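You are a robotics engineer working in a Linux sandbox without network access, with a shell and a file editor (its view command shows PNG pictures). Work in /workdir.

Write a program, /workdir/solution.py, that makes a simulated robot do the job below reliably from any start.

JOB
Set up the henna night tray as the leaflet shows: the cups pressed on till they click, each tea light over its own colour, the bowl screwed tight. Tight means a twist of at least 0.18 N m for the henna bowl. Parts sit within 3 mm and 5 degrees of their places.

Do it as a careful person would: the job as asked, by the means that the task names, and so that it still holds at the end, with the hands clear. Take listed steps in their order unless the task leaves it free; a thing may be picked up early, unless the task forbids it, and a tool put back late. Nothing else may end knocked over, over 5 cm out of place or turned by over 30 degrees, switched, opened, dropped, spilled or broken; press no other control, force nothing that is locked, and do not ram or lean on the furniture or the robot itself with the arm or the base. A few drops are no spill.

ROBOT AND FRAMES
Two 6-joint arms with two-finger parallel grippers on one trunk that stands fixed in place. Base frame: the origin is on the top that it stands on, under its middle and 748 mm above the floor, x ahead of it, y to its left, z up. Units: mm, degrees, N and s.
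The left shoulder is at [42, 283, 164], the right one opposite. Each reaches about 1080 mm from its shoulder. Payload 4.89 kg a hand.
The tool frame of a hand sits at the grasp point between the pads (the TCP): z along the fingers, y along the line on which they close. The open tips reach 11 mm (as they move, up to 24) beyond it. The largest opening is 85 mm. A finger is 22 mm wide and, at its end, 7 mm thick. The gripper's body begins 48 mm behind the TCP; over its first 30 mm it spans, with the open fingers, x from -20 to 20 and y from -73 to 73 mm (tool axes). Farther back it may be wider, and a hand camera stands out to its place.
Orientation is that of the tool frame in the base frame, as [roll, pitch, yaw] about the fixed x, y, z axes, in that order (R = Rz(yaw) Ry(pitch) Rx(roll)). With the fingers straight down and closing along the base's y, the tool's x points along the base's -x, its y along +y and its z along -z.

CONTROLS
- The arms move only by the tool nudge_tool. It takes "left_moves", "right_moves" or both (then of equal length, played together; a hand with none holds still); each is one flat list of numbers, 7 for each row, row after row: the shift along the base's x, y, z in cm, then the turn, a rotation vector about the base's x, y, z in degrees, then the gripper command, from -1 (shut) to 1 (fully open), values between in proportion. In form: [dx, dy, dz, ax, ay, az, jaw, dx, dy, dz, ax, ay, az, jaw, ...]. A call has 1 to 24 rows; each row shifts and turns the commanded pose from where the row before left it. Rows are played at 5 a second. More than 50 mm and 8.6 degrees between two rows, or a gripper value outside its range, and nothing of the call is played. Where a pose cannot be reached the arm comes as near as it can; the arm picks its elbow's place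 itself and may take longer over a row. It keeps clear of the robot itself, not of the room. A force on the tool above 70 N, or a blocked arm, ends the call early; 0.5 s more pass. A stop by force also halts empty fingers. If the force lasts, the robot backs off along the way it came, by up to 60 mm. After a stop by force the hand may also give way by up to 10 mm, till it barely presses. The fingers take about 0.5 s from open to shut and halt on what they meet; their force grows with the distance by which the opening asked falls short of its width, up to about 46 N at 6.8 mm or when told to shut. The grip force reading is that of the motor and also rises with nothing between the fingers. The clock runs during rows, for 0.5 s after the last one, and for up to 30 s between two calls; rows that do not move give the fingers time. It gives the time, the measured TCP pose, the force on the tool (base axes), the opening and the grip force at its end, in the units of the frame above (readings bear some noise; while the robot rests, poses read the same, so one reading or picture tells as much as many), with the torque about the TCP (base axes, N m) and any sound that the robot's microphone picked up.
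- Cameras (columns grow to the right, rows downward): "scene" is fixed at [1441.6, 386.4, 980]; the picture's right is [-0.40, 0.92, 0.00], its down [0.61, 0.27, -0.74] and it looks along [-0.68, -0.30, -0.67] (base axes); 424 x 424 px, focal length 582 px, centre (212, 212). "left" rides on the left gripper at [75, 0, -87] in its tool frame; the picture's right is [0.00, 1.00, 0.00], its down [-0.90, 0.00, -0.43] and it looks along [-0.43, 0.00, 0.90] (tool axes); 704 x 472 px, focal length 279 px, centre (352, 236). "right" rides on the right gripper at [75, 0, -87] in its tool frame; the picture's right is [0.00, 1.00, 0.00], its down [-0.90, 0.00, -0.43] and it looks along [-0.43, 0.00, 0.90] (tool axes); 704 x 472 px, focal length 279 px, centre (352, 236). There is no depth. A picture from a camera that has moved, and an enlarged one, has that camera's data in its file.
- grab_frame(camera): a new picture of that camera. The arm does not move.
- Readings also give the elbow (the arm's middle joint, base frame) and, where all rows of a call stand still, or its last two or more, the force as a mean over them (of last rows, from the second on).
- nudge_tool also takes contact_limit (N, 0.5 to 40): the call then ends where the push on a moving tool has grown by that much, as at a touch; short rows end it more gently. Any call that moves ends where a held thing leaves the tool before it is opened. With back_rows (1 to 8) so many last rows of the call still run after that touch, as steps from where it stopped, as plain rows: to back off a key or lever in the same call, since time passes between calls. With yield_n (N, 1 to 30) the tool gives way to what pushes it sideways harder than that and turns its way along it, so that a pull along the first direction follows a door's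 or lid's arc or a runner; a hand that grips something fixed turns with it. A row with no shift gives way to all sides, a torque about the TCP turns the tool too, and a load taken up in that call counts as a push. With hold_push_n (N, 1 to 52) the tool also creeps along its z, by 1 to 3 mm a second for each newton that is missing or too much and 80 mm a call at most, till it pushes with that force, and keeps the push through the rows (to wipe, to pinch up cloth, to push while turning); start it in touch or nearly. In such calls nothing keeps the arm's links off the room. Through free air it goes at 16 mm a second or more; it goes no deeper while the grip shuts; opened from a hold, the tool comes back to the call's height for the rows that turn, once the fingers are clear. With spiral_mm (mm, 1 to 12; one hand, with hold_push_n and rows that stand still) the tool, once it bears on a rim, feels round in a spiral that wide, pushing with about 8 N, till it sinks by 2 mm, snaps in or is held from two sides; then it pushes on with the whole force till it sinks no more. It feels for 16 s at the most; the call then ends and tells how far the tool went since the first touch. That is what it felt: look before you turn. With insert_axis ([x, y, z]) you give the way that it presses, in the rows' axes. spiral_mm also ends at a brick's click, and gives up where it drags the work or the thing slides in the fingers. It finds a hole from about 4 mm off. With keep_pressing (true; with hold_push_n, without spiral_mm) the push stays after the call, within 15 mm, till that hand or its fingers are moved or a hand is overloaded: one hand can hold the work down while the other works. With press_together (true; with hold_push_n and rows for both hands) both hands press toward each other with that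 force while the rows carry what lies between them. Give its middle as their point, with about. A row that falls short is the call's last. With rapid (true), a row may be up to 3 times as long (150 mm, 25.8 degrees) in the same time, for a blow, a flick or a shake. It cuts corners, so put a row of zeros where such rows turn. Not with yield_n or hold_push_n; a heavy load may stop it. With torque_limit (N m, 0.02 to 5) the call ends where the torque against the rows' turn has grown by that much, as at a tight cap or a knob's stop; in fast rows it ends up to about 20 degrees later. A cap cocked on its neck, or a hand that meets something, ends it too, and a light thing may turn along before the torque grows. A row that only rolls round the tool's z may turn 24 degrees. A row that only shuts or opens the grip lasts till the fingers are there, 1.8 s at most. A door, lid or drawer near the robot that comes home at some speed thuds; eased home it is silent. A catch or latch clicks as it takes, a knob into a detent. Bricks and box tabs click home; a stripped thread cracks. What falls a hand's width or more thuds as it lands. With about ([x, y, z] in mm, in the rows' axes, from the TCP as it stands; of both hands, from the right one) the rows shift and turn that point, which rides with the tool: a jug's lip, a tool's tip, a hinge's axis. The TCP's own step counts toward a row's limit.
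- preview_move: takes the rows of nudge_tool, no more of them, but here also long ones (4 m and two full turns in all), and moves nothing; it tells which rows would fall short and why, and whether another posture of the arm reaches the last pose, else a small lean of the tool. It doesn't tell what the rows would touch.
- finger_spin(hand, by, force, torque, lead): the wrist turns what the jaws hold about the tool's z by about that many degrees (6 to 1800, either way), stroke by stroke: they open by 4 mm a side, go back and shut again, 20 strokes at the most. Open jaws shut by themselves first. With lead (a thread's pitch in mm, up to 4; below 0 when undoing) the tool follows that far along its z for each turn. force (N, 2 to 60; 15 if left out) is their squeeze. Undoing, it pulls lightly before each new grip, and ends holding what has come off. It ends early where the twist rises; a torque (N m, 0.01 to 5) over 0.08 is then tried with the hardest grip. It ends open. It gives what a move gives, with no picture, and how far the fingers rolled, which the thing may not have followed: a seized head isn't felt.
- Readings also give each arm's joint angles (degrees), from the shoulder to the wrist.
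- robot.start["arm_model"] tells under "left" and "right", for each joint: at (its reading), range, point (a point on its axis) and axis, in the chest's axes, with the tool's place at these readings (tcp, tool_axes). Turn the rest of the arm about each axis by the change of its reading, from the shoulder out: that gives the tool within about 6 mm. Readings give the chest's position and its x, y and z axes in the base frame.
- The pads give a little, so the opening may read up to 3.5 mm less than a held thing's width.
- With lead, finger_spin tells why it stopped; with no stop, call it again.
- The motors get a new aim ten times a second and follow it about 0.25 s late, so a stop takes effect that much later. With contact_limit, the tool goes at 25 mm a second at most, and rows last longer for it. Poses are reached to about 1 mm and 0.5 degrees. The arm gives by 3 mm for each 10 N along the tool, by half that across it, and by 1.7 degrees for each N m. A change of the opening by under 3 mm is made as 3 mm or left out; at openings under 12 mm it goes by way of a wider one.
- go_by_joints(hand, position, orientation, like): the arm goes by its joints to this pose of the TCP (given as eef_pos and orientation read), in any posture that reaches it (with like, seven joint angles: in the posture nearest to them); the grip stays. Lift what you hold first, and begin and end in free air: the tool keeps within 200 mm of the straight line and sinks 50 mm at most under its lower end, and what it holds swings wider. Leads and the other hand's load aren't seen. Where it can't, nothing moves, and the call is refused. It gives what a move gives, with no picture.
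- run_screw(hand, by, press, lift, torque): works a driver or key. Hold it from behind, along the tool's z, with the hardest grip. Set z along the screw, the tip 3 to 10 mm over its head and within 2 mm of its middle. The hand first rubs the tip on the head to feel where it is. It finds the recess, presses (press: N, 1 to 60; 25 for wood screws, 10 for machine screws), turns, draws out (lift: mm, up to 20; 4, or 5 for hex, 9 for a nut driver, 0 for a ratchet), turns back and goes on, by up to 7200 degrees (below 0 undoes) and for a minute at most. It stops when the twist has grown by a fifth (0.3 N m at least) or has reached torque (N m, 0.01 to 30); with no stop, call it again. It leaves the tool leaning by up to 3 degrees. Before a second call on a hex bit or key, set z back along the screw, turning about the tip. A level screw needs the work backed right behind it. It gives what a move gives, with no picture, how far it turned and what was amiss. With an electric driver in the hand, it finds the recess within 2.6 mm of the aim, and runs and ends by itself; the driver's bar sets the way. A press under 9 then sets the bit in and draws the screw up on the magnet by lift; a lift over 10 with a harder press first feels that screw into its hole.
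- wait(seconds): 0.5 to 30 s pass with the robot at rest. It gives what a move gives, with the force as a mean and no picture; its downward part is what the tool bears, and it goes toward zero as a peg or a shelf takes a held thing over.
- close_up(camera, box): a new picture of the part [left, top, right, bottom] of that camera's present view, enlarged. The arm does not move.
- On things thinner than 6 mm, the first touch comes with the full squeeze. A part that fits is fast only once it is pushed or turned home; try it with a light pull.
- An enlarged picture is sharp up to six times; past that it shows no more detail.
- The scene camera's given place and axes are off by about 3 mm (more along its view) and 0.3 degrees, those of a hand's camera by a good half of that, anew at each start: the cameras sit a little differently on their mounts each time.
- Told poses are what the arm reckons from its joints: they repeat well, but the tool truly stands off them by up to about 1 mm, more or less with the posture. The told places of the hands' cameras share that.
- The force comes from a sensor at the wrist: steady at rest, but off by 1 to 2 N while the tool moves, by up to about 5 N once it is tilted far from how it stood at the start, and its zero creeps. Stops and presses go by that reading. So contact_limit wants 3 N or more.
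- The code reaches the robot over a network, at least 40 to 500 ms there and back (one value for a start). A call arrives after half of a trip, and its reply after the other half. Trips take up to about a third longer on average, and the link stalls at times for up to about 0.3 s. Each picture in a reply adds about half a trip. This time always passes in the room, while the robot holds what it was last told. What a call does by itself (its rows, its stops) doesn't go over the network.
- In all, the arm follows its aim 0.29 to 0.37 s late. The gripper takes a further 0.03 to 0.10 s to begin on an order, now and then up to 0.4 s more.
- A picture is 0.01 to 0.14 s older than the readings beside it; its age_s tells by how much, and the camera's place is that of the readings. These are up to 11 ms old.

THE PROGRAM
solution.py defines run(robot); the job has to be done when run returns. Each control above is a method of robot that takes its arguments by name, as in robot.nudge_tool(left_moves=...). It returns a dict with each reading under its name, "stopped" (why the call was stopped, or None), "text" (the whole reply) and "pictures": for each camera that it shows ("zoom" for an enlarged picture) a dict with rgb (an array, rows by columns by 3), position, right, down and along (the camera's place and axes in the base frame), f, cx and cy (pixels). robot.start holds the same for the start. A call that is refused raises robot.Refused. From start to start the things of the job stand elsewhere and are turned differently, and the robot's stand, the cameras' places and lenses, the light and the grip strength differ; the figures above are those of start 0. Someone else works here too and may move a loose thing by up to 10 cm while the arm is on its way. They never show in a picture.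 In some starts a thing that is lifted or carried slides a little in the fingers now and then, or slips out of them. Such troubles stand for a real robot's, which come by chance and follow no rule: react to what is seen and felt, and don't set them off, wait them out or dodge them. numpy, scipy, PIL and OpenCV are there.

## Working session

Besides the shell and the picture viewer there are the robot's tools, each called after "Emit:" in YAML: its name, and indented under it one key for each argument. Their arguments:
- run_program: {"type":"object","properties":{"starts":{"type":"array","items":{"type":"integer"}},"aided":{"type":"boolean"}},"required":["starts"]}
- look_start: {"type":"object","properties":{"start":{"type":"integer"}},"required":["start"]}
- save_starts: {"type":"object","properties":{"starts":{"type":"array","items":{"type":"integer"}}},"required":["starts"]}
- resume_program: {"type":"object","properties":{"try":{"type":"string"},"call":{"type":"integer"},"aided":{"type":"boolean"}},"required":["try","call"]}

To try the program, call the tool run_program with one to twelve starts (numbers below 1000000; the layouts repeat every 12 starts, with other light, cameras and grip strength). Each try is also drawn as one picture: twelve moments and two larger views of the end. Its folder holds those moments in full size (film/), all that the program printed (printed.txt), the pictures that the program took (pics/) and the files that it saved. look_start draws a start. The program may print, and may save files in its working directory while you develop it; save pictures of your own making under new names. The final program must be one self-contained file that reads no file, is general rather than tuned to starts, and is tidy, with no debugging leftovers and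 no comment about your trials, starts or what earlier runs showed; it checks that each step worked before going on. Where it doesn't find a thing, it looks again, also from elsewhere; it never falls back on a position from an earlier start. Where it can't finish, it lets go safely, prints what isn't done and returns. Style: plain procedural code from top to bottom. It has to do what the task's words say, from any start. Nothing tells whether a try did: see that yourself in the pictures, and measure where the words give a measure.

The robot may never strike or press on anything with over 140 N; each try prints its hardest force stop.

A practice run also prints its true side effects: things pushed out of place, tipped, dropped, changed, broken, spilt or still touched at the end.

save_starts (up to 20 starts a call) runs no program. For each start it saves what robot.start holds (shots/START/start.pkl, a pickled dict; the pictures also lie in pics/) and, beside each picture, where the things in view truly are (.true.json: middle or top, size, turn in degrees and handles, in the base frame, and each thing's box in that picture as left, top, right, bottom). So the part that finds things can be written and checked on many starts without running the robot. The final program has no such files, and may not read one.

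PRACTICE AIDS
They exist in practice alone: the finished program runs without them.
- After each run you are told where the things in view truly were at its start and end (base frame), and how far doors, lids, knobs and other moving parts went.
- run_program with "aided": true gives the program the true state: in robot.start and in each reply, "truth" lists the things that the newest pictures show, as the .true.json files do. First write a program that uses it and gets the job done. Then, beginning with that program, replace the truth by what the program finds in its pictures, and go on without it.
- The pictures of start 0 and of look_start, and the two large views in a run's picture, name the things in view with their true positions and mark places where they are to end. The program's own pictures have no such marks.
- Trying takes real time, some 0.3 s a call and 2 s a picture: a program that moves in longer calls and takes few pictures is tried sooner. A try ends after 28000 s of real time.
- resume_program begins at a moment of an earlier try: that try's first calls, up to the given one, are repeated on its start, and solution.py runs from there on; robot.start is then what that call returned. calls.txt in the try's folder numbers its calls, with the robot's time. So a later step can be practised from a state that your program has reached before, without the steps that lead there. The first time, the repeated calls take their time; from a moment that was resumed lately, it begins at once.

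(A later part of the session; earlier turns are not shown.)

Emit:
run_program:
  starts: [0,1,4,5,6,7,8,10,11,14,15,21]
  aided: true

```text
start 0: the program crashed; ended at 176 s after 60 calls; force stops 0; side effects: ht lamp2 is still touched; picture: runs/025_start0/film.png
truly, at the start (base frame, mm): henna tray middle [359.0, 49.0, 39.0], turned 47.0 degrees; turned pillar middle [639.0, 291.0, 31.0], turned 47.0 degrees; cone carrier middle [612.0, 160.0, 9.0], turned 77.0 degrees; domed lid middle [350.0, -217.0, 19.0], turned -151.0 degrees; bridal henna cone middle [475.0, 232.0, 60.0], turned 47.0 degrees; tea light middle [209.0, -171.0, 8.0], turned 137.0 degrees; bridal henna cone middle [509.0, 269.0, 60.0], turned 47.0 degrees; tea light middle [226.0, -322.0, 8.0], turned 89.0 degrees; bridal henna cone middle [543.0, 305.0, 60.0], turned 47.0 degrees; tea light middle [307.0, -274.0, 8.0], turned 46.0 degrees; bridal henna cone middle [577.0, 342.0, 60.0], turned 47.0 degrees; tea light middle [298.0, -151.0, 8.0], turned -13.0 degrees; henna bowl middle [784.0, 204.0, 20.0], turned -88.0 degrees; candle cup middle [55.0, -197.0, 12.0], turned 24.0 degrees; candle cup middle [131.0, -129.0, 12.0], turned -46.0 degrees; candle cup middle [168.0, -52.0, 12.0], turned -82.0 degrees
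truly, at the end (base frame, mm): henna tray middle [410.0, -5.0, 39.0], turned 48.0 degrees; turned pillar middle [639.0, 291.0, 31.0], turned 47.0 degrees; cone carrier middle [612.0, 160.0, 9.0], turned 77.0 degrees; domed lid middle [350.0, -217.0, 19.0], turned -151.0 degrees; bridal henna cone middle [475.0, 232.0, 60.0], turned 47.0 degrees; tea light middle [209.0, -171.0, 8.0], turned 137.0 degrees; bridal henna cone middle [509.0, 269.0, 60.0], turned 47.0 degrees; tea light middle [226.0, -322.0, 8.0], turned 89.0 degrees; bridal henna cone middle [543.0, 305.0, 60.0], turned 47.0 degrees; tea light middle [307.0, -274.0, 8.0], turned 46.0 degrees; bridal henna cone middle [577.0, 342.0, 60.0], turned 47.0 degrees; tea light middle [298.0, -151.0, 8.0], turned -13.0 degrees; henna bowl middle [784.0, 204.0, 20.0], turned -88.0 degrees; candle cup middle [55.0, -197.0, 12.0], turned 24.0 degrees; candle cup middle [131.0, -129.0, 12.0], turned -46.0 degrees; candle cup middle [192.0, -37.0, 62.0], turned -82.0 degrees
Traceback (most recent call last):
  File "solution.py", line 2127, in run
    try: _run(robot)
         ~~~~^^^^^^^
  File "solution.py", line 2028, in run
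    while undone and persist(carry_out, undone[0][0], *undone[0][1]):
                     ~~~~~~~^^^^^^^^^^^^^^^^^^^^^^^^^^^^^^^^^^^^^^^^
  File "solution.py", line 2169, in persist
    try: r=_persist2(action,*a)
           ~~~~~~~~~^^^^^^^^^^^
  File "solution.py", line 2117, in persist
    r=_persist(action,*a)
  File "solution.py", line 2015, in persist
    action(*arguments)
    ~~~~~~^^^^^^^^^^^^
  File "solution.py", line 1956, in carry_out
    line_up(part, place)
    ~~~~~~~^^^^^^^^^^^^^
  File "solution.py", line 2080, in g
    try: r=f(*a,**kw)
           ~^^^^^^^^^
  File "solution.py", line 1819, in line_up
    travel(hand, over(part, ENTRY[kind] + 14))
    ~~~~~~^^^^^^^^^^^^^^^^^^^^^^^^^^^^^^^^^^^^
  File "solution.py", line 713, in travel
    reply = play(hand, poses[1:] or [goal])
  File "solution.py", line 2149, in play
    _D['open']=1; _play(hand,poses[max(0,k-12):k]); _D['open']=0
                  ~~~~~^^^^^^^^^^^^^^^^^^^^^^^^^^^
  File "solution.py", line 592, in play
    reply = command("nudge_tool", **rows_for(hand, batch), **options)
                                    ~~~~~~~~^^^^^^^^^^^^^
  File "solution.py", line 2140, in rows_for
    for k in range(max(0,len(m)//7-2),len(m)//7): m[7*k+6]=min(1,(HOLDS[held_by(hand)['kind']][0]+14)/42.5-1)
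                                                                  ~~~~~~~~~~~~~~~~~~~~~~~~~~~~~~~^~~
TypeError: can only concatenate tuple (not "int") to tuple

start 1: the program crashed; ended at 142 s after 46 calls; force stops 0; side effects: ht lamp1 is still touched; picture: runs/025_start1/film.png
truly, at the start (base frame, mm): henna tray middle [463.0, 58.0, 39.0], turned 89.0 degrees; turned pillar middle [493.0, 428.0, 31.0], turned 88.0 degrees; cone carrier middle [558.0, 310.0, 9.0], turned 118.0 degrees; domed lid middle [586.0, -155.0, 19.0], turned 89.0 degrees; bridal henna cone middle [407.0, 277.0, 60.0], turned 88.0 degrees; tea light middle [458.0, -232.0, 8.0], turned 89.0 degrees; bridal henna cone middle [409.0, 327.0, 60.0], turned 88.0 degrees; tea light middle [547.0, -346.0, 8.0], turned -152.0 degrees; bridal henna cone middle [411.0, 377.0, 60.0], turned 88.0 degrees; tea light middle [602.0, -237.0, 8.0], turned 154.0 degrees; bridal henna cone middle [413.0, 427.0, 60.0], turned 88.0 degrees; tea light middle [514.0, -175.0, 8.0], turned 174.0 degrees; henna bowl middle [603.0, 496.0, 15.0], turned 175.0 degrees; candle cup middle [379.0, -333.0, 12.0], turned -1.0 degrees; candle cup middle [365.0, -221.0, 12.0], turned 107.0 degrees; candle cup middle [283.0, -160.0, 4.0], turned 65.0 degrees
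truly, at the end (base frame, mm): henna tray middle [463.0, 58.0, 39.0], turned 89.0 degrees; turned pillar middle [493.0, 428.0, 31.0], turned 88.0 degrees; cone carrier middle [558.0, 310.0, 9.0], turned 118.0 degrees; domed lid middle [586.0, -155.0, 19.0], turned 89.0 degrees; bridal henna cone middle [407.0, 277.0, 60.0], turned 88.0 degrees; tea light middle [458.0, -232.0, 8.0], turned 89.0 degrees; bridal henna cone middle [409.0, 327.0, 60.0], turned 88.0 degrees; tea light middle [547.0, -346.0, 8.0], turned -152.0 degrees; bridal henna cone middle [411.0, 377.0, 60.0], turned 88.0 degrees; tea light middle [602.0, -237.0, 8.0], turned 154.0 degrees; bridal henna cone middle [413.0, 427.0, 60.0], turned 88.0 degrees; tea light middle [514.0, -175.0, 8.0], turned 174.0 degrees; henna bowl middle [603.0, 496.0, 15.0], turned 175.0 degrees; candle cup middle [379.0, -333.0, 12.0], turned -1.0 degrees; candle cup middle [389.0, -191.0, 61.0], turned 121.0 degrees; candle cup middle [283.0, -160.0, 4.0], turned 65.0 degrees
Traceback (most recent call last):
  File "solution.py", line 2127, in run
    try: _run(robot)
         ~~~~^^^^^^^
  File "solution.py", line 2028, in run
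    while undone and persist(carry_out, undone[0][0], *undone[0][1]):
                     ~~~~~~~^^^^^^^^^^^^^^^^^^^^^^^^^^^^^^^^^^^^^^^^
  File "solution.py", line 2169, in persist
    try: r=_persist2(action,*a)
           ~~~~~~~~~^^^^^^^^^^^
  File "solution.py", line 2117, in persist
    r=_persist(action,*a)
  File "solution.py", line 2015, in persist
    action(*arguments)
    ~~~~~~^^^^^^^^^^^^
  File "solution.py", line 1956, in carry_out
    line_up(part, place)
    ~~~~~~~^^^^^^^^^^^^^
  File "solution.py", line 2080, in g
    try: r=f(*a,**kw)
           ~^^^^^^^^^
  File "solution.py", line 1819, in line_up
    travel(hand, over(part, ENTRY[kind] + 14))
    ~~~~~~^^^^^^^^^^^^^^^^^^^^^^^^^^^^^^^^^^^^
  File "solution.py", line 713, in travel
    reply = play(hand, poses[1:] or [goal])
  File "solution.py", line 2149, in play
    _D['open']=1; _play(hand,poses[max(0,k-12):k]); _D['open']=0
                  ~~~~~^^^^^^^^^^^^^^^^^^^^^^^^^^^
  File "solution.py", line 592, in play
    reply = command("nudge_tool", **rows_for(hand, batch), **options)
                                    ~~~~~~~~^^^^^^^^^^^^^
  File "solution.py", line 2140, in rows_for
    for k in range(max(0,len(m)//7-2),len(m)//7): m[7*k+6]=min(1,(HOLDS[held_by(hand)['kind']][0]+14)/42.5-1)
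                                                                  ~~~~~~~~~~~~~~~~~~~~~~~~~~~~~~~^~~
TypeError: can only concatenate tuple (not "int") to tuple

start 4: the program crashed; ended at 189 s after 81 calls; force stops 0; side effects: ht lamp3 is still touched; picture: runs/025_start4/film.png
truly, at the start (base frame, mm): henna tray middle [358.0, 28.0, 39.0], turned 47.0 degrees; turned pillar middle [612.0, 297.0, 31.0], turned 47.0 degrees; cone carrier middle [586.0, 165.0, 9.0], turned 77.0 degrees; domed lid middle [308.0, -208.0, 19.0], turned 49.0 degrees; bridal henna cone middle [448.0, 237.0, 60.0], turned 47.0 degrees; tea light middle [161.0, -183.0, 8.0], turned 49.0 degrees; bridal henna cone middle [482.0, 274.0, 60.0], turned 47.0 degrees; tea light middle [209.0, -346.0, 8.0], turned -115.0 degrees; bridal henna cone middle [516.0, 311.0, 60.0], turned 47.0 degrees; tea light middle [238.0, -250.0, 8.0], turned 49.0 degrees; bridal henna cone middle [550.0, 348.0, 60.0], turned 47.0 degrees; tea light middle [212.0, -125.0, 8.0], turned 49.0 degrees; henna bowl middle [763.0, 250.0, 15.0], turned -178.0 degrees; candle cup middle [30.0, -179.0, 12.0], turned -166.0 degrees; candle cup middle [115.0, -140.0, 12.0], turned 66.0 degrees; candle cup middle [137.0, -45.0, 12.0], turned 63.0 degrees
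truly, at the end (base frame, mm): henna tray middle [358.0, 28.0, 39.0], turned 47.0 degrees; turned pillar middle [612.0, 297.0, 31.0], turned 47.0 degrees; cone carrier middle [586.0, 165.0, 9.0], turned 77.0 degrees; domed lid middle [308.0, -208.0, 19.0], turned 49.0 degrees; bridal henna cone middle [448.0, 237.0, 60.0], turned 47.0 degrees; tea light middle [161.0, -183.0, 8.0], turned 49.0 degrees; bridal henna cone middle [482.0, 274.0, 60.0], turned 47.0 degrees; tea light middle [209.0, -346.0, 8.0], turned -115.0 degrees; bridal henna cone middle [516.0, 311.0, 60.0], turned 47.0 degrees; tea light middle [238.0, -250.0, 8.0], turned 49.0 degrees; bridal henna cone middle [550.0, 348.0, 60.0], turned 47.0 degrees; tea light middle [212.0, -125.0, 8.0], turned 49.0 degrees; henna bowl middle [763.0, 250.0, 15.0], turned -178.0 degrees; candle cup middle [30.0, -179.0, 12.0], turned -166.0 degrees; candle cup middle [260.0, 24.0, 9.0], turned 23.0 degrees; candle cup middle [354.0, 126.0, 9.0], turned 155.0 degrees
Traceback (most recent call last):
  File "solution.py", line 2127, in run
    try: _run(robot)
         ~~~~^^^^^^^
  File "solution.py", line 2028, in run
    while undone and persist(carry_out, undone[0][0], *undone[0][1]):
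                     ~~~~~~~^^^^^^^^^^^^^^^^^^^^^^^^^^^^^^^^^^^^^^^^
  File "solution.py", line 2169, in persist
    try: r=_persist2(action,*a)
           ~~~~~~~~~^^^^^^^^^^^
  File "solution.py", line 2117, in persist
    r=_persist(action,*a)
  File "solution.py", line 2015, in persist
    action(*arguments)
    ~~~~~~^^^^^^^^^^^^
  File "solution.py", line 1955, in carry_out
    part = fetch(kind, colour, place)
  File "solution.py", line 1614, in fetch
    put_down(part, interim)
    ~~~~~~~~^^^^^^^^^^^^^^^
  File "solution.py", line 2080, in g
    try: r=f(*a,**kw)
           ~^^^^^^^^^
  File "solution.py", line 1582, in put_down
    travel(hand, shift(z=25) @ pose @ np.linalg.inv(part["grip"]))
    ~~~~~~^^^^^^^^^^^^^^^^^^^^^^^^^^^^^^^^^^^^^^^^^^^^^^^^^^^^^^^^
  File "solution.py", line 713, in travel
    reply = play(hand, poses[1:] or [goal])
  File "solution.py", line 2149, in play
    _D['open']=1; _play(hand,poses[max(0,k-12):k]); _D['open']=0
                  ~~~~~^^^^^^^^^^^^^^^^^^^^^^^^^^^
  File "solution.py", line 592, in play
    reply = command("nudge_tool", **rows_for(hand, batch), **options)
                                    ~~~~~~~~^^^^^^^^^^^^^
  File "solution.py", line 2140, in rows_for
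    for k in range(max(0,len(m)//7-2),len(m)//7): m[7*k+6]=min(1,(HOLDS[held_by(hand)['kind']][0]+14)/42.5-1)
                                                                  ~~~~~~~~~~~~~~~~~~~~~~~~~~~~~~~^~~
TypeError: can only concatenate tuple (not "int") to tuple

start 5: the program crashed; ended at 324 s after 133 calls; force stops 0; side effects: ht light0 is still touched; picture: runs/025_start5/film.png
truly, at the start (base frame, mm): henna tray middle [368.0, 48.0, 39.0], turned 39.0 degrees; turned pillar middle [677.0, 248.0, 31.0], turned 37.0 degrees; cone carrier middle [629.0, 122.0, 9.0], turned 67.0 degrees; domed lid middle [302.0, -186.0, 19.0], turned 138.0 degrees; bridal henna cone middle [506.0, 217.0, 60.0], turned 37.0 degrees; tea light middle [152.0, -136.0, 8.0], turned 67.0 degrees; bridal henna cone middle [545.0, 248.0, 60.0], turned 37.0 degrees; tea light middle [188.0, -301.0, 8.0], turned -90.0 degrees; bridal henna cone middle [585.0, 278.0, 60.0], turned 37.0 degrees; tea light middle [227.0, -226.0, 8.0], turned 35.0 degrees; bridal henna cone middle [625.0, 308.0, 60.0], turned 37.0 degrees; tea light middle [240.0, -140.0, 8.0], turned -78.0 degrees; henna bowl middle [749.0, 146.0, 20.0], turned -53.0 degrees; candle cup middle [52.0, -146.0, 12.0], turned 53.0 degrees; candle cup middle [99.0, -93.0, 12.0], turned -51.0 degrees; candle cup middle [193.0, -36.0, 12.0], turned -72.0 degrees
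truly, at the end (base frame, mm): henna tray middle [368.0, 48.0, 39.0], turned 39.0 degrees; turned pillar middle [677.0, 248.0, 31.0], turned 37.0 degrees; cone carrier middle [629.0, 122.0, 9.0], turned 67.0 degrees; domed lid middle [302.0, -186.0, 19.0], turned 138.0 degrees; bridal henna cone middle [506.0, 217.0, 60.0], turned 37.0 degrees; tea light middle [207.0, -67.0, 119.0], turned 62.0 degrees; bridal henna cone middle [545.0, 248.0, 60.0], turned 37.0 degrees; tea light middle [188.0, -301.0, 8.0], turned -90.0 degrees; bridal henna cone middle [585.0, 278.0, 60.0], turned 37.0 degrees; tea light middle [227.0, -226.0, 8.0], turned 35.0 degrees; bridal henna cone middle [625.0, 308.0, 60.0], turned 37.0 degrees; tea light middle [240.0, -140.0, 8.0], turned -78.0 degrees; henna bowl middle [749.0, 146.0, 20.0], turned -53.0 degrees; candle cup middle [358.0, -49.0, 9.0], turned -177.0 degrees; candle cup middle [271.0, 58.0, 9.0], turned -57.0 degrees; candle cup middle [378.0, 146.0, 9.0], turned -62.0 degrees
Traceback (most recent call last):
  File "solution.py", line 2127, in run
    try: _run(robot)
         ~~~~^^^^^^^
  File "solution.py", line 2028, in run
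    while undone and persist(carry_out, undone[0][0], *undone[0][1]):
                     ~~~~~~~^^^^^^^^^^^^^^^^^^^^^^^^^^^^^^^^^^^^^^^^
  File "solution.py", line 2169, in persist
    try: r=_persist2(action,*a)
           ~~~~~~~~~^^^^^^^^^^^
  File "solution.py", line 2117, in persist
    r=_persist(action,*a)
  File "solution.py", line 2015, in persist
    action(*arguments)
    ~~~~~~^^^^^^^^^^^^
  File "solution.py", line 1956, in carry_out
    line_up(part, place)
    ~~~~~~~^^^^^^^^^^^^^
  File "solution.py", line 2080, in g
    try: r=f(*a,**kw)
           ~^^^^^^^^^
  File "solution.py", line 1819, in line_up
    travel(hand, over(part, ENTRY[kind] + 14))
    ~~~~~~^^^^^^^^^^^^^^^^^^^^^^^^^^^^^^^^^^^^
  File "solution.py", line 713, in travel
    reply = play(hand, poses[1:] or [goal])
  File "solution.py", line 2149, in play
    _D['open']=1; _play(hand,poses[max(0,k-12):k]); _D['open']=0
                  ~~~~~^^^^^^^^^^^^^^^^^^^^^^^^^^^
  File "solution.py", line 592, in play
    reply = command("nudge_tool", **rows_for(hand, batch), **options)
                                    ~~~~~~~~^^^^^^^^^^^^^
  File "solution.py", line 2140, in rows_for
    for k in range(max(0,len(m)//7-2),len(m)//7): m[7*k+6]=min(1,(HOLDS[held_by(hand)['kind']][0]+14)/42.5-1)
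                                                                  ~~~~~~~~~~~~~~~~~~~~~~~~~~~~~~~^~~
TypeError: can only concatenate tuple (not "int") to tuple

start 6: the program crashed; ended at 674 s after 210 calls; force stops 0; side effects: ht lamp3 is still touched; picture: runs/025_start6/film.png
truly, at the start (base frame, mm): henna tray middle [502.0, 59.0, 42.0], turned 97.0 degrees; turned pillar middle [468.0, 419.0, 34.0], turned 94.0 degrees; cone carrier middle [608.0, 304.0, 12.0], turned 178.0 degrees; domed lid middle [638.0, -137.0, 22.0], turned -145.0 degrees; bridal henna cone middle [399.0, 259.0, 63.0], turned 94.0 degrees; tea light middle [531.0, -235.0, 11.0], turned -20.0 degrees; bridal henna cone middle [395.0, 309.0, 63.0], turned 94.0 degrees; tea light middle [464.0, -237.0, 11.0], turned -59.0 degrees; bridal henna cone middle [392.0, 359.0, 63.0], turned 94.0 degrees; tea light middle [606.0, -234.0, 11.0], turned 94.0 degrees; bridal henna cone middle [389.0, 408.0, 63.0], turned 94.0 degrees; tea light middle [520.0, -168.0, 11.0], turned -49.0 degrees; henna bowl middle [311.0, 420.0, 17.0], turned 35.0 degrees; candle cup middle [431.0, -323.0, 15.0], turned 4.0 degrees; candle cup middle [392.0, -251.0, 15.0], turned -180.0 degrees; candle cup middle [366.0, -174.0, 11.0], turned -25.0 degrees
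truly, at the end (base frame, mm): henna tray middle [502.0, 59.0, 42.0], turned 97.0 degrees; turned pillar middle [468.0, 419.0, 34.0], turned 94.0 degrees; cone carrier middle [608.0, 304.0, 12.0], turned 178.0 degrees; domed lid middle [638.0, -137.0, 22.0], turned -145.0 degrees; bridal henna cone middle [399.0, 259.0, 63.0], turned 94.0 degrees; tea light middle [531.0, -235.0, 11.0], turned -20.0 degrees; bridal henna cone middle [395.0, 309.0, 63.0], turned 94.0 degrees; tea light middle [464.0, -237.0, 11.0], turned -59.0 degrees; bridal henna cone middle [392.0, 359.0, 63.0], turned 94.0 degrees; tea light middle [606.0, -234.0, 11.0], turned 94.0 degrees; bridal henna cone middle [389.0, 408.0, 63.0], turned 94.0 degrees; tea light middle [520.0, -168.0, 11.0], turned -49.0 degrees; henna bowl middle [311.0, 420.0, 17.0], turned 35.0 degrees; candle cup middle [425.0, 119.0, 12.0], turned 56.0 degrees; candle cup middle [562.0, 136.0, 12.0], turned -93.0 degrees; candle cup middle [579.0, -2.0, 12.0], turned 18.0 degrees
Traceback (most recent call last):
  File "solution.py", line 2127, in run
    try: _run(robot)
         ~~~~^^^^^^^
  File "solution.py", line 2028, in run
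    while undone and persist(carry_out, undone[0][0], *undone[0][1]):
                     ~~~~~~~^^^^^^^^^^^^^^^^^^^^^^^^^^^^^^^^^^^^^^^^
  File "solution.py", line 2169, in persist
    try: r=_persist2(action,*a)
           ~~~~~~~~~^^^^^^^^^^^
  File "solution.py", line 2117, in persist
    r=_persist(action,*a)
  File "solution.py", line 2015, in persist
    action(*arguments)
    ~~~~~~^^^^^^^^^^^^
  File "solution.py", line 1956, in carry_out
    line_up(part, place)
    ~~~~~~~^^^^^^^^^^^^^
  File "solution.py", line 2080, in g
    try: r=f(*a,**kw)
           ~^^^^^^^^^
  File "solution.py", line 1819, in line_up
    travel(hand, over(part, ENTRY[kind] + 14))
    ~~~~~~^^^^^^^^^^^^^^^^^^^^^^^^^^^^^^^^^^^^
  File "solution.py", line 713, in travel
    reply = play(hand, poses[1:] or [goal])
  File "solution.py", line 2149, in play
    _D['open']=1; _play(hand,poses[max(0,k-12):k]); _D['open']=0
                  ~~~~~^^^^^^^^^^^^^^^^^^^^^^^^^^^
  File "solution.py", line 592, in play
    reply = command("nudge_tool", **rows_for(hand, batch), **options)
                                    ~~~~~~~~^^^^^^^^^^^^^
  File "solution.py", line 2140, in rows_for
    for k in range(max(0,len(m)//7-2),len(m)//7): m[7*k+6]=min(1,(HOLDS[held_by(hand)['kind']][0]+14)/42.5-1)
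                                                                  ~~~~~~~~~~~~~~~~~~~~~~~~~~~~~~~^~~
TypeError: can only concatenate tuple (not "int") to tuple

start 7: the program crashed; ended at 169 s after 58 calls; force stops 0; side effects: ht lamp2 is still touched; picture: runs/025_start7/film.png
truly, at the start (base frame, mm): henna tray middle [341.0, 43.0, 41.0], turned 48.0 degrees; turned pillar middle [603.0, 307.0, 33.0], turned 48.0 degrees; cone carrier middle [631.0, 148.0, 11.0], turned 159.0 degrees; domed lid middle [302.0, -182.0, 21.0], turned -114.0 degrees; bridal henna cone middle [440.0, 244.0, 62.0], turned 48.0 degrees; tea light middle [173.0, -229.0, 10.0], turned 150.0 degrees; bridal henna cone middle [474.0, 281.0, 62.0], turned 48.0 degrees; tea light middle [186.0, -362.0, 10.0], turned -58.0 degrees; bridal henna cone middle [507.0, 319.0, 62.0], turned 48.0 degrees; tea light middle [264.0, -257.0, 10.0], turned -160.0 degrees; bridal henna cone middle [540.0, 356.0, 62.0], turned 48.0 degrees; tea light middle [229.0, -146.0, 10.0], turned 23.0 degrees; henna bowl middle [697.0, 266.0, 22.0], turned 55.0 degrees; candle cup middle [49.0, -189.0, 14.0], turned -42.0 degrees; candle cup middle [68.0, -103.0, 14.0], turned 128.0 degrees; candle cup middle [124.0, -20.0, 11.0], turned -149.0 degrees
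truly, at the end (base frame, mm): henna tray middle [341.0, 43.0, 41.0], turned 48.0 degrees; turned pillar middle [603.0, 307.0, 33.0], turned 48.0 degrees; cone carrier middle [631.0, 148.0, 11.0], turned 159.0 degrees; domed lid middle [302.0, -182.0, 21.0], turned -114.0 degrees; bridal henna cone middle [440.0, 244.0, 62.0], turned 48.0 degrees; tea light middle [173.0, -229.0, 10.0], turned 150.0 degrees; bridal henna cone middle [474.0, 281.0, 62.0], turned 48.0 degrees; tea light middle [186.0, -362.0, 10.0], turned -58.0 degrees; bridal henna cone middle [507.0, 319.0, 62.0], turned 48.0 degrees; tea light middle [264.0, -257.0, 10.0], turned -160.0 degrees; bridal henna cone middle [540.0, 356.0, 62.0], turned 48.0 degrees; tea light middle [229.0, -146.0, 10.0], turned 23.0 degrees; henna bowl middle [697.0, 266.0, 22.0], turned 55.0 degrees; candle cup middle [49.0, -189.0, 14.0], turned -42.0 degrees; candle cup middle [68.0, -103.0, 14.0], turned 128.0 degrees; candle cup middle [136.0, -12.0, 64.0], turned -155.0 degrees
Traceback (most recent call last):
  File "solution.py", line 2127, in run
    try: _run(robot)
         ~~~~^^^^^^^
  File "solution.py", line 2028, in run
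    while undone and persist(carry_out, undone[0][0], *undone[0][1]):
                     ~~~~~~~^^^^^^^^^^^^^^^^^^^^^^^^^^^^^^^^^^^^^^^^
  File "solution.py", line 2169, in persist
    try: r=_persist2(action,*a)
           ~~~~~~~~~^^^^^^^^^^^
  File "solution.py", line 2117, in persist
    r=_persist(action,*a)
  File "solution.py", line 2015, in persist
    action(*arguments)
    ~~~~~~^^^^^^^^^^^^
  File "solution.py", line 1956, in carry_out
    line_up(part, place)
    ~~~~~~~^^^^^^^^^^^^^
  File "solution.py", line 2080, in g
    try: r=f(*a,**kw)
           ~^^^^^^^^^
  File "solution.py", line 1819, in line_up
    travel(hand, over(part, ENTRY[kind] + 14))
    ~~~~~~^^^^^^^^^^^^^^^^^^^^^^^^^^^^^^^^^^^^
  File "solution.py", line 713, in travel
    reply = play(hand, poses[1:] or [goal])
  File "solution.py", line 2149, in play
    _D['open']=1; _play(hand,poses[max(0,k-12):k]); _D['open']=0
                  ~~~~~^^^^^^^^^^^^^^^^^^^^^^^^^^^
  File "solution.py", line 592, in play
    reply = command("nudge_tool", **rows_for(hand, batch), **options)
                                    ~~~~~~~~^^^^^^^^^^^^^
  File "solution.py", line 2140, in rows_for
    for k in range(max(0,len(m)//7-2),len(m)//7): m[7*k+6]=min(1,(HOLDS[held_by(hand)['kind']][0]+14)/42.5-1)
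                                                                  ~~~~~~~~~~~~~~~~~~~~~~~~~~~~~~~^~~
TypeError: can only concatenate tuple (not "int") to tuple

start 8: the program crashed; ended at 314 s after 133 calls; force stops 0; side effects: ht lamp0 is still touched; picture: runs/025_start8/film.png
truly, at the start (base frame, mm): henna tray middle [351.0, 1.0, 40.0], turned 44.0 degrees; turned pillar middle [643.0, 247.0, 32.0], turned 40.0 degrees; cone carrier middle [552.0, 121.0, 10.0], turned -142.0 degrees; domed lid middle [242.0, -195.0, 20.0], turned -52.0 degrees; bridal henna cone middle [472.0, 209.0, 61.0], turned 40.0 degrees; tea light middle [130.0, -207.0, 9.0], turned 166.0 degrees; bridal henna cone middle [511.0, 241.0, 61.0], turned 40.0 degrees; tea light middle [167.0, -388.0, 9.0], turned -20.0 degrees; bridal henna cone middle [549.0, 273.0, 61.0], turned 40.0 degrees; tea light middle [186.0, -264.0, 9.0], turned -113.0 degrees; bridal henna cone middle [588.0, 305.0, 61.0], turned 40.0 degrees; tea light middle [202.0, -144.0, 9.0], turned 43.0 degrees; henna bowl middle [734.0, 180.0, 21.0], turned -162.0 degrees; candle cup middle [6.0, -188.0, 13.0], turned -13.0 degrees; candle cup middle [91.0, -141.0, 13.0], turned -47.0 degrees; candle cup middle [148.0, -87.0, 13.0], turned -47.0 degrees
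truly, at the end (base frame, mm): henna tray middle [351.0, 0.0, 40.0], turned 44.0 degrees; turned pillar middle [643.0, 247.0, 32.0], turned 40.0 degrees; cone carrier middle [552.0, 121.0, 10.0], turned -142.0 degrees; domed lid middle [242.0, -195.0, 20.0], turned -52.0 degrees; bridal henna cone middle [472.0, 209.0, 61.0], turned 40.0 degrees; tea light middle [130.0, -207.0, 9.0], turned 166.0 degrees; bridal henna cone middle [511.0, 241.0, 61.0], turned 40.0 degrees; tea light middle [167.0, -388.0, 9.0], turned -20.0 degrees; bridal henna cone middle [549.0, 273.0, 61.0], turned 40.0 degrees; tea light middle [186.0, -264.0, 9.0], turned -113.0 degrees; bridal henna cone middle [588.0, 305.0, 61.0], turned 40.0 degrees; tea light middle [202.0, -144.0, 9.0], turned 43.0 degrees; henna bowl middle [734.0, 180.0, 21.0], turned -162.0 degrees; candle cup middle [36.0, -189.0, 78.0], turned -16.0 degrees; candle cup middle [253.0, 3.0, 10.0], turned -93.0 degrees; candle cup middle [353.0, 98.0, 10.0], turned -50.0 degrees
Traceback (most recent call last):
  File "solution.py", line 2127, in run
    try: _run(robot)
         ~~~~^^^^^^^
  File "solution.py", line 2028, in run
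    while undone and persist(carry_out, undone[0][0], *undone[0][1]):
                     ~~~~~~~^^^^^^^^^^^^^^^^^^^^^^^^^^^^^^^^^^^^^^^^
  File "solution.py", line 2169, in persist
    try: r=_persist2(action,*a)
           ~~~~~~~~~^^^^^^^^^^^
  File "solution.py", line 2117, in persist
    r=_persist(action,*a)
  File "solution.py", line 2015, in persist
    action(*arguments)
    ~~~~~~^^^^^^^^^^^^
  File "solution.py", line 1956, in carry_out
    line_up(part, place)
    ~~~~~~~^^^^^^^^^^^^^
  File "solution.py", line 2080, in g
    try: r=f(*a,**kw)
           ~^^^^^^^^^
  File "solution.py", line 1819, in line_up
    travel(hand, over(part, ENTRY[kind] + 14))
    ~~~~~~^^^^^^^^^^^^^^^^^^^^^^^^^^^^^^^^^^^^
  File "solution.py", line 713, in travel
    reply = play(hand, poses[1:] or [goal])
  File "solution.py", line 2149, in play
    _D['open']=1; _play(hand,poses[max(0,k-12):k]); _D['open']=0
                  ~~~~~^^^^^^^^^^^^^^^^^^^^^^^^^^^
  File "solution.py", line 592, in play
    reply = command("nudge_tool", **rows_for(hand, batch), **options)
                                    ~~~~~~~~^^^^^^^^^^^^^
  File "solution.py", line 2140, in rows_for
    for k in range(max(0,len(m)//7-2),len(m)//7): m[7*k+6]=min(1,(HOLDS[held_by(hand)['kind']][0]+14)/42.5-1)
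                                                                  ~~~~~~~~~~~~~~~~~~~~~~~~~~~~~~~^~~
TypeError: can only concatenate tuple (not "int") to tuple

start 10: the program crashed; ended at 312 s after 114 calls; force stops 0; side effects: ht lamp3 is still touched; picture: runs/025_start10/film.png
truly, at the start (base frame, mm): henna tray middle [531.0, -22.0, 45.0], turned 86.0 degrees; turned pillar middle [544.0, 341.0, 37.0], turned 86.0 degrees; cone carrier middle [605.0, 221.0, 15.0], turned 116.0 degrees; domed lid middle [604.0, -216.0, 25.0], turned 78.0 degrees; bridal henna cone middle [452.0, 192.0, 66.0], turned 86.0 degrees; tea light middle [504.0, -306.0, 14.0], turned -128.0 degrees; bridal henna cone middle [456.0, 242.0, 66.0], turned 86.0 degrees; tea light middle [597.0, -413.0, 14.0], turned 26.0 degrees; bridal henna cone middle [460.0, 292.0, 66.0], turned 86.0 degrees; tea light middle [627.0, -333.0, 14.0], turned -57.0 degrees; bridal henna cone middle [464.0, 342.0, 66.0], turned 86.0 degrees; tea light middle [522.0, -224.0, 14.0], turned 29.0 degrees; henna bowl middle [714.0, 388.0, 21.0], turned -43.0 degrees; candle cup middle [402.0, -388.0, 18.0], turned -4.0 degrees; candle cup middle [408.0, -311.0, 18.0], turned -4.0 degrees; candle cup middle [354.0, -233.0, 14.0], turned -163.0 degrees
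truly, at the end (base frame, mm): henna tray middle [529.0, -23.0, 45.0], turned 85.0 degrees; turned pillar middle [544.0, 341.0, 37.0], turned 86.0 degrees; cone carrier middle [605.0, 221.0, 15.0], turned 116.0 degrees; domed lid middle [604.0, -216.0, 25.0], turned 78.0 degrees; bridal henna cone middle [452.0, 192.0, 66.0], turned 86.0 degrees; tea light middle [504.0, -306.0, 14.0], turned -128.0 degrees; bridal henna cone middle [456.0, 242.0, 66.0], turned 86.0 degrees; tea light middle [597.0, -414.0, 14.0], turned 26.0 degrees; bridal henna cone middle [460.0, 292.0, 66.0], turned 86.0 degrees; tea light middle [627.0, -333.0, 14.0], turned -57.0 degrees; bridal henna cone middle [464.0, 342.0, 66.0], turned 86.0 degrees; tea light middle [522.0, -224.0, 14.0], turned 29.0 degrees; henna bowl middle [714.0, 388.0, 21.0], turned -43.0 degrees; candle cup middle [402.0, -388.0, 18.0], turned -4.0 degrees; candle cup middle [454.0, -86.0, 15.0], turned 84.0 degrees; candle cup middle [466.0, 52.0, 15.0], turned -125.0 degrees
Traceback (most recent call last):
  File "solution.py", line 2127, in run
    try: _run(robot)
         ~~~~^^^^^^^
  File "solution.py", line 2028, in run
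    while undone and persist(carry_out, undone[0][0], *undone[0][1]):
                     ~~~~~~~^^^^^^^^^^^^^^^^^^^^^^^^^^^^^^^^^^^^^^^^
  File "solution.py", line 2169, in persist
    try: r=_persist2(action,*a)
           ~~~~~~~~~^^^^^^^^^^^
  File "solution.py", line 2117, in persist
    r=_persist(action,*a)
  File "solution.py", line 2015, in persist
    action(*arguments)
    ~~~~~~^^^^^^^^^^^^
  File "solution.py", line 1956, in carry_out
    line_up(part, place)
    ~~~~~~~^^^^^^^^^^^^^
  File "solution.py", line 2080, in g
    try: r=f(*a,**kw)
           ~^^^^^^^^^
  File "solution.py", line 1819, in line_up
    travel(hand, over(part, ENTRY[kind] + 14))
    ~~~~~~^^^^^^^^^^^^^^^^^^^^^^^^^^^^^^^^^^^^
  File "solution.py", line 713, in travel
    reply = play(hand, poses[1:] or [goal])
  File "solution.py", line 2149, in play
    _D['open']=1; _play(hand,poses[max(0,k-12):k]); _D['open']=0
                  ~~~~~^^^^^^^^^^^^^^^^^^^^^^^^^^^
  File "solution.py", line 592, in play
    reply = command("nudge_tool", **rows_for(hand, batch), **options)
                                    ~~~~~~~~^^^^^^^^^^^^^
  File "solution.py", line 2140, in rows_for
    for k in range(max(0,len(m)//7-2),len(m)//7): m[7*k+6]=min(1,(HOLDS[held_by(hand)['kind']][0]+14)/42.5-1)
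                                                                  ~~~~~~~~~~~~~~~~~~~~~~~~~~~~~~~^~~
TypeError: can only concatenate tuple (not "int") to tuple

start 11: the program crashed; ended at 426 s after 178 calls; force stops 0; side effects: ht light3 is still touched; picture: runs/025_start11/film.png
truly, at the start (base frame, mm): henna tray middle [351.0, -63.0, 44.0], turned 134.0 degrees; turned pillar middle [74.0, 191.0, 36.0], turned 138.0 degrees; cone carrier middle [206.0, 167.0, 14.0], turned 168.0 degrees; domed lid middle [589.0, -89.0, 24.0], turned -129.0 degrees; bridal henna cone middle [136.0, 28.0, 65.0], turned 138.0 degrees; tea light middle [575.0, -254.0, 13.0], turned -14.0 degrees; bridal henna cone middle [99.0, 62.0, 65.0], turned 138.0 degrees; tea light middle [735.0, -223.0, 13.0], turned 46.0 degrees; bridal henna cone middle [61.0, 95.0, 65.0], turned 138.0 degrees; tea light middle [637.0, -155.0, 13.0], turned -112.0 degrees; bridal henna cone middle [24.0, 128.0, 65.0], turned 138.0 degrees; tea light middle [491.0, -185.0, 13.0], turned -40.0 degrees; henna bowl middle [160.0, 281.0, 25.0], turned 48.0 degrees; candle cup middle [575.0, -390.0, 17.0], turned 25.0 degrees; candle cup middle [500.0, -320.0, 17.0], turned 123.0 degrees; candle cup middle [408.0, -294.0, 14.0], turned 7.0 degrees
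truly, at the end (base frame, mm): henna tray middle [351.0, -63.0, 44.0], turned 134.0 degrees; turned pillar middle [74.0, 191.0, 36.0], turned 138.0 degrees; cone carrier middle [206.0, 167.0, 14.0], turned 168.0 degrees; domed lid middle [589.0, -89.0, 24.0], turned -129.0 degrees; bridal henna cone middle [136.0, 28.0, 65.0], turned 138.0 degrees; tea light middle [575.0, -254.0, 13.0], turned -14.0 degrees; bridal henna cone middle [99.0, 62.0, 65.0], turned 138.0 degrees; tea light middle [735.0, -223.0, 13.0], turned 46.0 degrees; bridal henna cone middle [61.0, 95.0, 65.0], turned 138.0 degrees; tea light middle [449.0, -64.0, 26.0], turned 142.0 degrees; bridal henna cone middle [24.0, 128.0, 65.0], turned 138.0 degrees; tea light middle [491.0, -185.0, 26.0], turned -40.0 degrees; henna bowl middle [160.0, 281.0, 25.0], turned 48.0 degrees; candle cup middle [353.0, 35.0, 14.0], turned 61.0 degrees; candle cup middle [449.0, -64.0, 14.0], turned 159.0 degrees; candle cup middle [253.0, -61.0, 14.0], turned 3.0 degrees
Traceback (most recent call last):
  File "solution.py", line 2127, in run
    try: _run(robot)
         ~~~~^^^^^^^
  File "solution.py", line 2028, in run
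    while undone and persist(carry_out, undone[0][0], *undone[0][1]):
                     ~~~~~~~^^^^^^^^^^^^^^^^^^^^^^^^^^^^^^^^^^^^^^^^
  File "solution.py", line 2169, in persist
    try: r=_persist2(action,*a)
           ~~~~~~~~~^^^^^^^^^^^
  File "solution.py", line 2117, in persist
    r=_persist(action,*a)
  File "solution.py", line 2015, in persist
    action(*arguments)
    ~~~~~~^^^^^^^^^^^^
  File "solution.py", line 1956, in carry_out
    line_up(part, place)
    ~~~~~~~^^^^^^^^^^^^^
  File "solution.py", line 2080, in g
    try: r=f(*a,**kw)
           ~^^^^^^^^^
  File "solution.py", line 1819, in line_up
    travel(hand, over(part, ENTRY[kind] + 14))
    ~~~~~~^^^^^^^^^^^^^^^^^^^^^^^^^^^^^^^^^^^^
  File "solution.py", line 713, in travel
    reply = play(hand, poses[1:] or [goal])
  File "solution.py", line 2149, in play
    _D['open']=1; _play(hand,poses[max(0,k-12):k]); _D['open']=0
                  ~~~~~^^^^^^^^^^^^^^^^^^^^^^^^^^^
  File "solution.py", line 592, in play
    reply = command("nudge_tool", **rows_for(hand, batch), **options)
                                    ~~~~~~~~^^^^^^^^^^^^^
  File "solution.py", line 2140, in rows_for
    for k in range(max(0,len(m)//7-2),len(m)//7): m[7*k+6]=min(1,(HOLDS[held_by(hand)['kind']][0]+14)/42.5-1)
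                                                                  ~~~~~~~~~~~~~~~~~~~~~~~~~~~~~~~^~~
TypeError: can only concatenate tuple (not "int") to tuple

start 14: the program crashed; ended at 137 s after 45 calls; force stops 0; side effects: ht lamp2 is still touched; picture: runs/025_start14/film.png
truly, at the start (base frame, mm): henna tray middle [362.0, -28.0, 39.0], turned 139.0 degrees; turned pillar middle [103.0, 259.0, 31.0], turned -47.0 degrees; cone carrier middle [222.0, 206.0, 9.0], turned 170.0 degrees; domed lid middle [571.0, -87.0, 19.0], turned -96.0 degrees; bridal henna cone middle [157.0, 66.0, 60.0], turned 140.0 degrees; tea light middle [589.0, -202.0, 8.0], turned 140.0 degrees; bridal henna cone middle [118.0, 98.0, 60.0], turned 140.0 degrees; tea light middle [744.0, -190.0, 8.0], turned 38.0 degrees; bridal henna cone middle [80.0, 130.0, 60.0], turned 140.0 degrees; tea light middle [673.0, -72.0, 8.0], turned -33.0 degrees; bridal henna cone middle [42.0, 162.0, 60.0], turned 140.0 degrees; tea light middle [529.0, -153.0, 8.0], turned 140.0 degrees; henna bowl middle [173.0, 319.0, 20.0], turned 50.0 degrees; candle cup middle [617.0, -351.0, 12.0], turned 127.0 degrees; candle cup middle [539.0, -262.0, 12.0], turned 50.0 degrees; candle cup middle [479.0, -213.0, 12.0], turned 50.0 degrees
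truly, at the end (base frame, mm): henna tray middle [362.0, -28.0, 39.0], turned 139.0 degrees; turned pillar middle [103.0, 259.0, 31.0], turned -47.0 degrees; cone carrier middle [222.0, 206.0, 9.0], turned 170.0 degrees; domed lid middle [571.0, -87.0, 19.0], turned -96.0 degrees; bridal henna cone middle [157.0, 66.0, 60.0], turned 140.0 degrees; tea light middle [589.0, -202.0, 8.0], turned 140.0 degrees; bridal henna cone middle [118.0, 98.0, 60.0], turned 140.0 degrees; tea light middle [744.0, -190.0, 8.0], turned 38.0 degrees; bridal henna cone middle [80.0, 130.0, 60.0], turned 140.0 degrees; tea light middle [673.0, -72.0, 8.0], turned -33.0 degrees; bridal henna cone middle [42.0, 162.0, 60.0], turned 140.0 degrees; tea light middle [529.0, -153.0, 8.0], turned 140.0 degrees; henna bowl middle [173.0, 319.0, 20.0], turned 50.0 degrees; candle cup middle [617.0, -351.0, 12.0], turned 127.0 degrees; candle cup middle [539.0, -262.0, 12.0], turned 50.0 degrees; candle cup middle [479.0, -213.0, 25.0], turned 50.0 degrees
Traceback (most recent call last):
  File "solution.py", line 2127, in run
    try: _run(robot)
         ~~~~^^^^^^^
  File "solution.py", line 2028, in run
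    while undone and persist(carry_out, undone[0][0], *undone[0][1]):
                     ~~~~~~~^^^^^^^^^^^^^^^^^^^^^^^^^^^^^^^^^^^^^^^^
  File "solution.py", line 2169, in persist
    try: r=_persist2(action,*a)
           ~~~~~~~~~^^^^^^^^^^^
  File "solution.py", line 2117, in persist
    r=_persist(action,*a)
  File "solution.py", line 2015, in persist
    action(*arguments)
    ~~~~~~^^^^^^^^^^^^
  File "solution.py", line 1956, in carry_out
    line_up(part, place)
    ~~~~~~~^^^^^^^^^^^^^
  File "solution.py", line 2080, in g
    try: r=f(*a,**kw)
           ~^^^^^^^^^
  File "solution.py", line 1819, in line_up
    travel(hand, over(part, ENTRY[kind] + 14))
    ~~~~~~^^^^^^^^^^^^^^^^^^^^^^^^^^^^^^^^^^^^
  File "solution.py", line 713, in travel
    reply = play(hand, poses[1:] or [goal])
  File "solution.py", line 2149, in play
    _D['open']=1; _play(hand,poses[max(0,k-12):k]); _D['open']=0
                  ~~~~~^^^^^^^^^^^^^^^^^^^^^^^^^^^
  File "solution.py", line 592, in play
    reply = command("nudge_tool", **rows_for(hand, batch), **options)
                                    ~~~~~~~~^^^^^^^^^^^^^
  File "solution.py", line 2140, in rows_for
    for k in range(max(0,len(m)//7-2),len(m)//7): m[7*k+6]=min(1,(HOLDS[held_by(hand)['kind']][0]+14)/42.5-1)
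                                                                  ~~~~~~~~~~~~~~~~~~~~~~~~~~~~~~~^~~
TypeError: can only concatenate tuple (not "int") to tuple

start 15: the program crashed; ended at 246 s after 108 calls; force stops 0; side effects: ht lamp3 is still touched; picture: runs/025_start15/film.png
truly, at the start (base frame, mm): henna tray middle [484.0, 24.0, 40.0], turned 90.0 degrees; turned pillar middle [479.0, 399.0, 32.0], turned 88.0 degrees; cone carrier middle [545.0, 281.0, 10.0], turned 118.0 degrees; domed lid middle [583.0, -172.0, 20.0], turned -76.0 degrees; bridal henna cone middle [394.0, 247.0, 61.0], turned 88.0 degrees; tea light middle [535.0, -251.0, 9.0], turned -89.0 degrees; bridal henna cone middle [396.0, 297.0, 61.0], turned 88.0 degrees; tea light middle [603.0, -357.0, 9.0], turned 46.0 degrees; bridal henna cone middle [397.0, 347.0, 61.0], turned 88.0 degrees; tea light middle [592.0, -280.0, 9.0], turned -33.0 degrees; bridal henna cone middle [399.0, 397.0, 61.0], turned 88.0 degrees; tea light middle [459.0, -182.0, 9.0], turned 88.0 degrees; henna bowl middle [604.0, 389.0, 21.0], turned -2.0 degrees; candle cup middle [376.0, -335.0, 13.0], turned -2.0 degrees; candle cup middle [364.0, -259.0, 13.0], turned -120.0 degrees; candle cup middle [341.0, -183.0, 13.0], turned 84.0 degrees
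truly, at the end (base frame, mm): henna tray middle [484.0, 24.0, 40.0], turned 90.0 degrees; turned pillar middle [479.0, 399.0, 32.0], turned 88.0 degrees; cone carrier middle [545.0, 281.0, 10.0], turned 118.0 degrees; domed lid middle [583.0, -172.0, 20.0], turned -76.0 degrees; bridal henna cone middle [394.0, 247.0, 61.0], turned 88.0 degrees; tea light middle [535.0, -251.0, 9.0], turned -89.0 degrees; bridal henna cone middle [396.0, 297.0, 61.0], turned 88.0 degrees; tea light middle [603.0, -357.0, 9.0], turned 46.0 degrees; bridal henna cone middle [397.0, 347.0, 61.0], turned 88.0 degrees; tea light middle [592.0, -280.0, 9.0], turned -33.0 degrees; bridal henna cone middle [399.0, 397.0, 61.0], turned 88.0 degrees; tea light middle [459.0, -182.0, 9.0], turned 88.0 degrees; henna bowl middle [604.0, 389.0, 21.0], turned -2.0 degrees; candle cup middle [415.0, 94.0, 11.0], turned 133.0 degrees; candle cup middle [554.0, 93.0, 11.0], turned -136.0 degrees; candle cup middle [554.0, -45.0, 11.0], turned -171.0 degrees
Traceback (most recent call last):
  File "solution.py", line 2127, in run
    try: _run(robot)
         ~~~~^^^^^^^
  File "solution.py", line 2028, in run
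    while undone and persist(carry_out, undone[0][0], *undone[0][1]):
                     ~~~~~~~^^^^^^^^^^^^^^^^^^^^^^^^^^^^^^^^^^^^^^^^
  File "solution.py", line 2169, in persist
    try: r=_persist2(action,*a)
           ~~~~~~~~~^^^^^^^^^^^
  File "solution.py", line 2117, in persist
    r=_persist(action,*a)
  File "solution.py", line 2015, in persist
    action(*arguments)
    ~~~~~~^^^^^^^^^^^^
  File "solution.py", line 1956, in carry_out
    line_up(part, place)
    ~~~~~~~^^^^^^^^^^^^^
  File "solution.py", line 2080, in g
    try: r=f(*a,**kw)
           ~^^^^^^^^^
  File "solution.py", line 1819, in line_up
    travel(hand, over(part, ENTRY[kind] + 14))
    ~~~~~~^^^^^^^^^^^^^^^^^^^^^^^^^^^^^^^^^^^^
  File "solution.py", line 713, in travel
    reply = play(hand, poses[1:] or [goal])
  File "solution.py", line 2149, in play
    _D['open']=1; _play(hand,poses[max(0,k-12):k]); _D['open']=0
                  ~~~~~^^^^^^^^^^^^^^^^^^^^^^^^^^^
  File "solution.py", line 592, in play
    reply = command("nudge_tool", **rows_for(hand, batch), **options)
                                    ~~~~~~~~^^^^^^^^^^^^^
  File "solution.py", line 2140, in rows_for
    for k in range(max(0,len(m)//7-2),len(m)//7): m[7*k+6]=min(1,(HOLDS[held_by(hand)['kind']][0]+14)/42.5-1)
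                                                                  ~~~~~~~~~~~~~~~~~~~~~~~~~~~~~~~^~~
TypeError: can only concatenate tuple (not "int") to tuple

start 21: the program crashed; ended at 425 s after 206 calls; force stops 0; side effects: ht pillar is still touched; picture: runs/025_start21/film.png
truly, at the start (base frame, mm): henna tray middle [384.0, 23.0, 45.0], turned 44.0 degrees; turned pillar middle [653.0, 253.0, 37.0], turned 67.0 degrees; cone carrier middle [618.0, 122.0, 15.0], turned -29.0 degrees; domed lid middle [292.0, -212.0, 25.0], turned 36.0 degrees; bridal henna cone middle [467.0, 239.0, 66.0], turned 45.0 degrees; tea light middle [176.0, -169.0, 14.0], turned 3.0 degrees; bridal henna cone middle [502.0, 274.0, 66.0], turned 45.0 degrees; tea light middle [121.0, -308.0, 14.0], turned 139.0 degrees; bridal henna cone middle [538.0, 309.0, 66.0], turned 45.0 degrees; tea light middle [209.0, -218.0, 14.0], turned 119.0 degrees; bridal henna cone middle [573.0, 344.0, 66.0], turned 45.0 degrees; tea light middle [280.0, -134.0, 14.0], turned -70.0 degrees; henna bowl middle [747.0, 188.0, 26.0], turned 51.0 degrees; candle cup middle [45.0, -139.0, 18.0], turned -54.0 degrees; candle cup middle [108.0, -93.0, 18.0], turned -54.0 degrees; candle cup middle [165.0, -19.0, 18.0], turned -50.0 degrees
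truly, at the end (base frame, mm): henna tray middle [384.0, 23.0, 45.0], turned 44.0 degrees; turned pillar middle [653.0, 253.0, 50.0], turned 66.0 degrees; cone carrier middle [618.0, 122.0, 15.0], turned -29.0 degrees; domed lid middle [292.0, -212.0, 25.0], turned 36.0 degrees; bridal henna cone middle [467.0, 239.0, 66.0], turned 45.0 degrees; tea light middle [384.0, 121.0, 27.0], turned 108.0 degrees; bridal henna cone middle [502.0, 274.0, 66.0], turned 45.0 degrees; tea light middle [482.0, 22.0, 27.0], turned 139.0 degrees; bridal henna cone middle [538.0, 309.0, 66.0], turned 45.0 degrees; tea light middle [382.0, -75.0, 27.0], turned -137.0 degrees; bridal henna cone middle [573.0, 344.0, 66.0], turned 45.0 degrees; tea light middle [286.0, 23.0, 27.0], turned -86.0 degrees; henna bowl middle [747.0, 188.0, 26.0], turned 51.0 degrees; candle cup middle [482.0, 22.0, 15.0], turned -110.0 degrees; candle cup middle [286.0, 24.0, 15.0], turned -54.0 degrees; candle cup middle [385.0, 121.0, 15.0], turned -110.0 degrees
Traceback (most recent call last):
  File "solution.py", line 2127, in run
    try: _run(robot)
         ~~~~^^^^^^^
  File "solution.py", line 2028, in run
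    while undone and persist(carry_out, undone[0][0], *undone[0][1]):
                     ~~~~~~~^^^^^^^^^^^^^^^^^^^^^^^^^^^^^^^^^^^^^^^^
  File "solution.py", line 2169, in persist
    try: r=_persist2(action,*a)
           ~~~~~~~~~^^^^^^^^^^^
  File "solution.py", line 2117, in persist
    r=_persist(action,*a)
  File "solution.py", line 2015, in persist
    action(*arguments)
    ~~~~~~^^^^^^^^^^^^
  File "solution.py", line 1956, in carry_out
    line_up(part, place)
    ~~~~~~~^^^^^^^^^^^^^
  File "solution.py", line 2080, in g
    try: r=f(*a,**kw)
           ~^^^^^^^^^
  File "solution.py", line 1819, in line_up
    travel(hand, over(part, ENTRY[kind] + 14))
    ~~~~~~^^^^^^^^^^^^^^^^^^^^^^^^^^^^^^^^^^^^
  File "solution.py", line 713, in travel
    reply = play(hand, poses[1:] or [goal])
  File "solution.py", line 2149, in play
    _D['open']=1; _play(hand,poses[max(0,k-12):k]); _D['open']=0
                  ~~~~~^^^^^^^^^^^^^^^^^^^^^^^^^^^
  File "solution.py", line 592, in play
    reply = command("nudge_tool", **rows_for(hand, batch), **options)
                                    ~~~~~~~~^^^^^^^^^^^^^
  File "solution.py", line 2140, in rows_for
    for k in range(max(0,len(m)//7-2),len(m)//7): m[7*k+6]=min(1,(HOLDS[held_by(hand)['kind']][0]+14)/42.5-1)
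                                                                  ~~~~~~~~~~~~~~~~~~~~~~~~~~~~~~~^~~
TypeError: can only concatenate tuple (not "int") to tuple
```

```bash
cd /workdir; ./dr 25 all | sed 's/, /,/g; s/"dropped.)": 1,\?//; s/{}//' | awk '/FAIL|\{|t[1-9][0-9]|^\[/'
```

```text
[]
```

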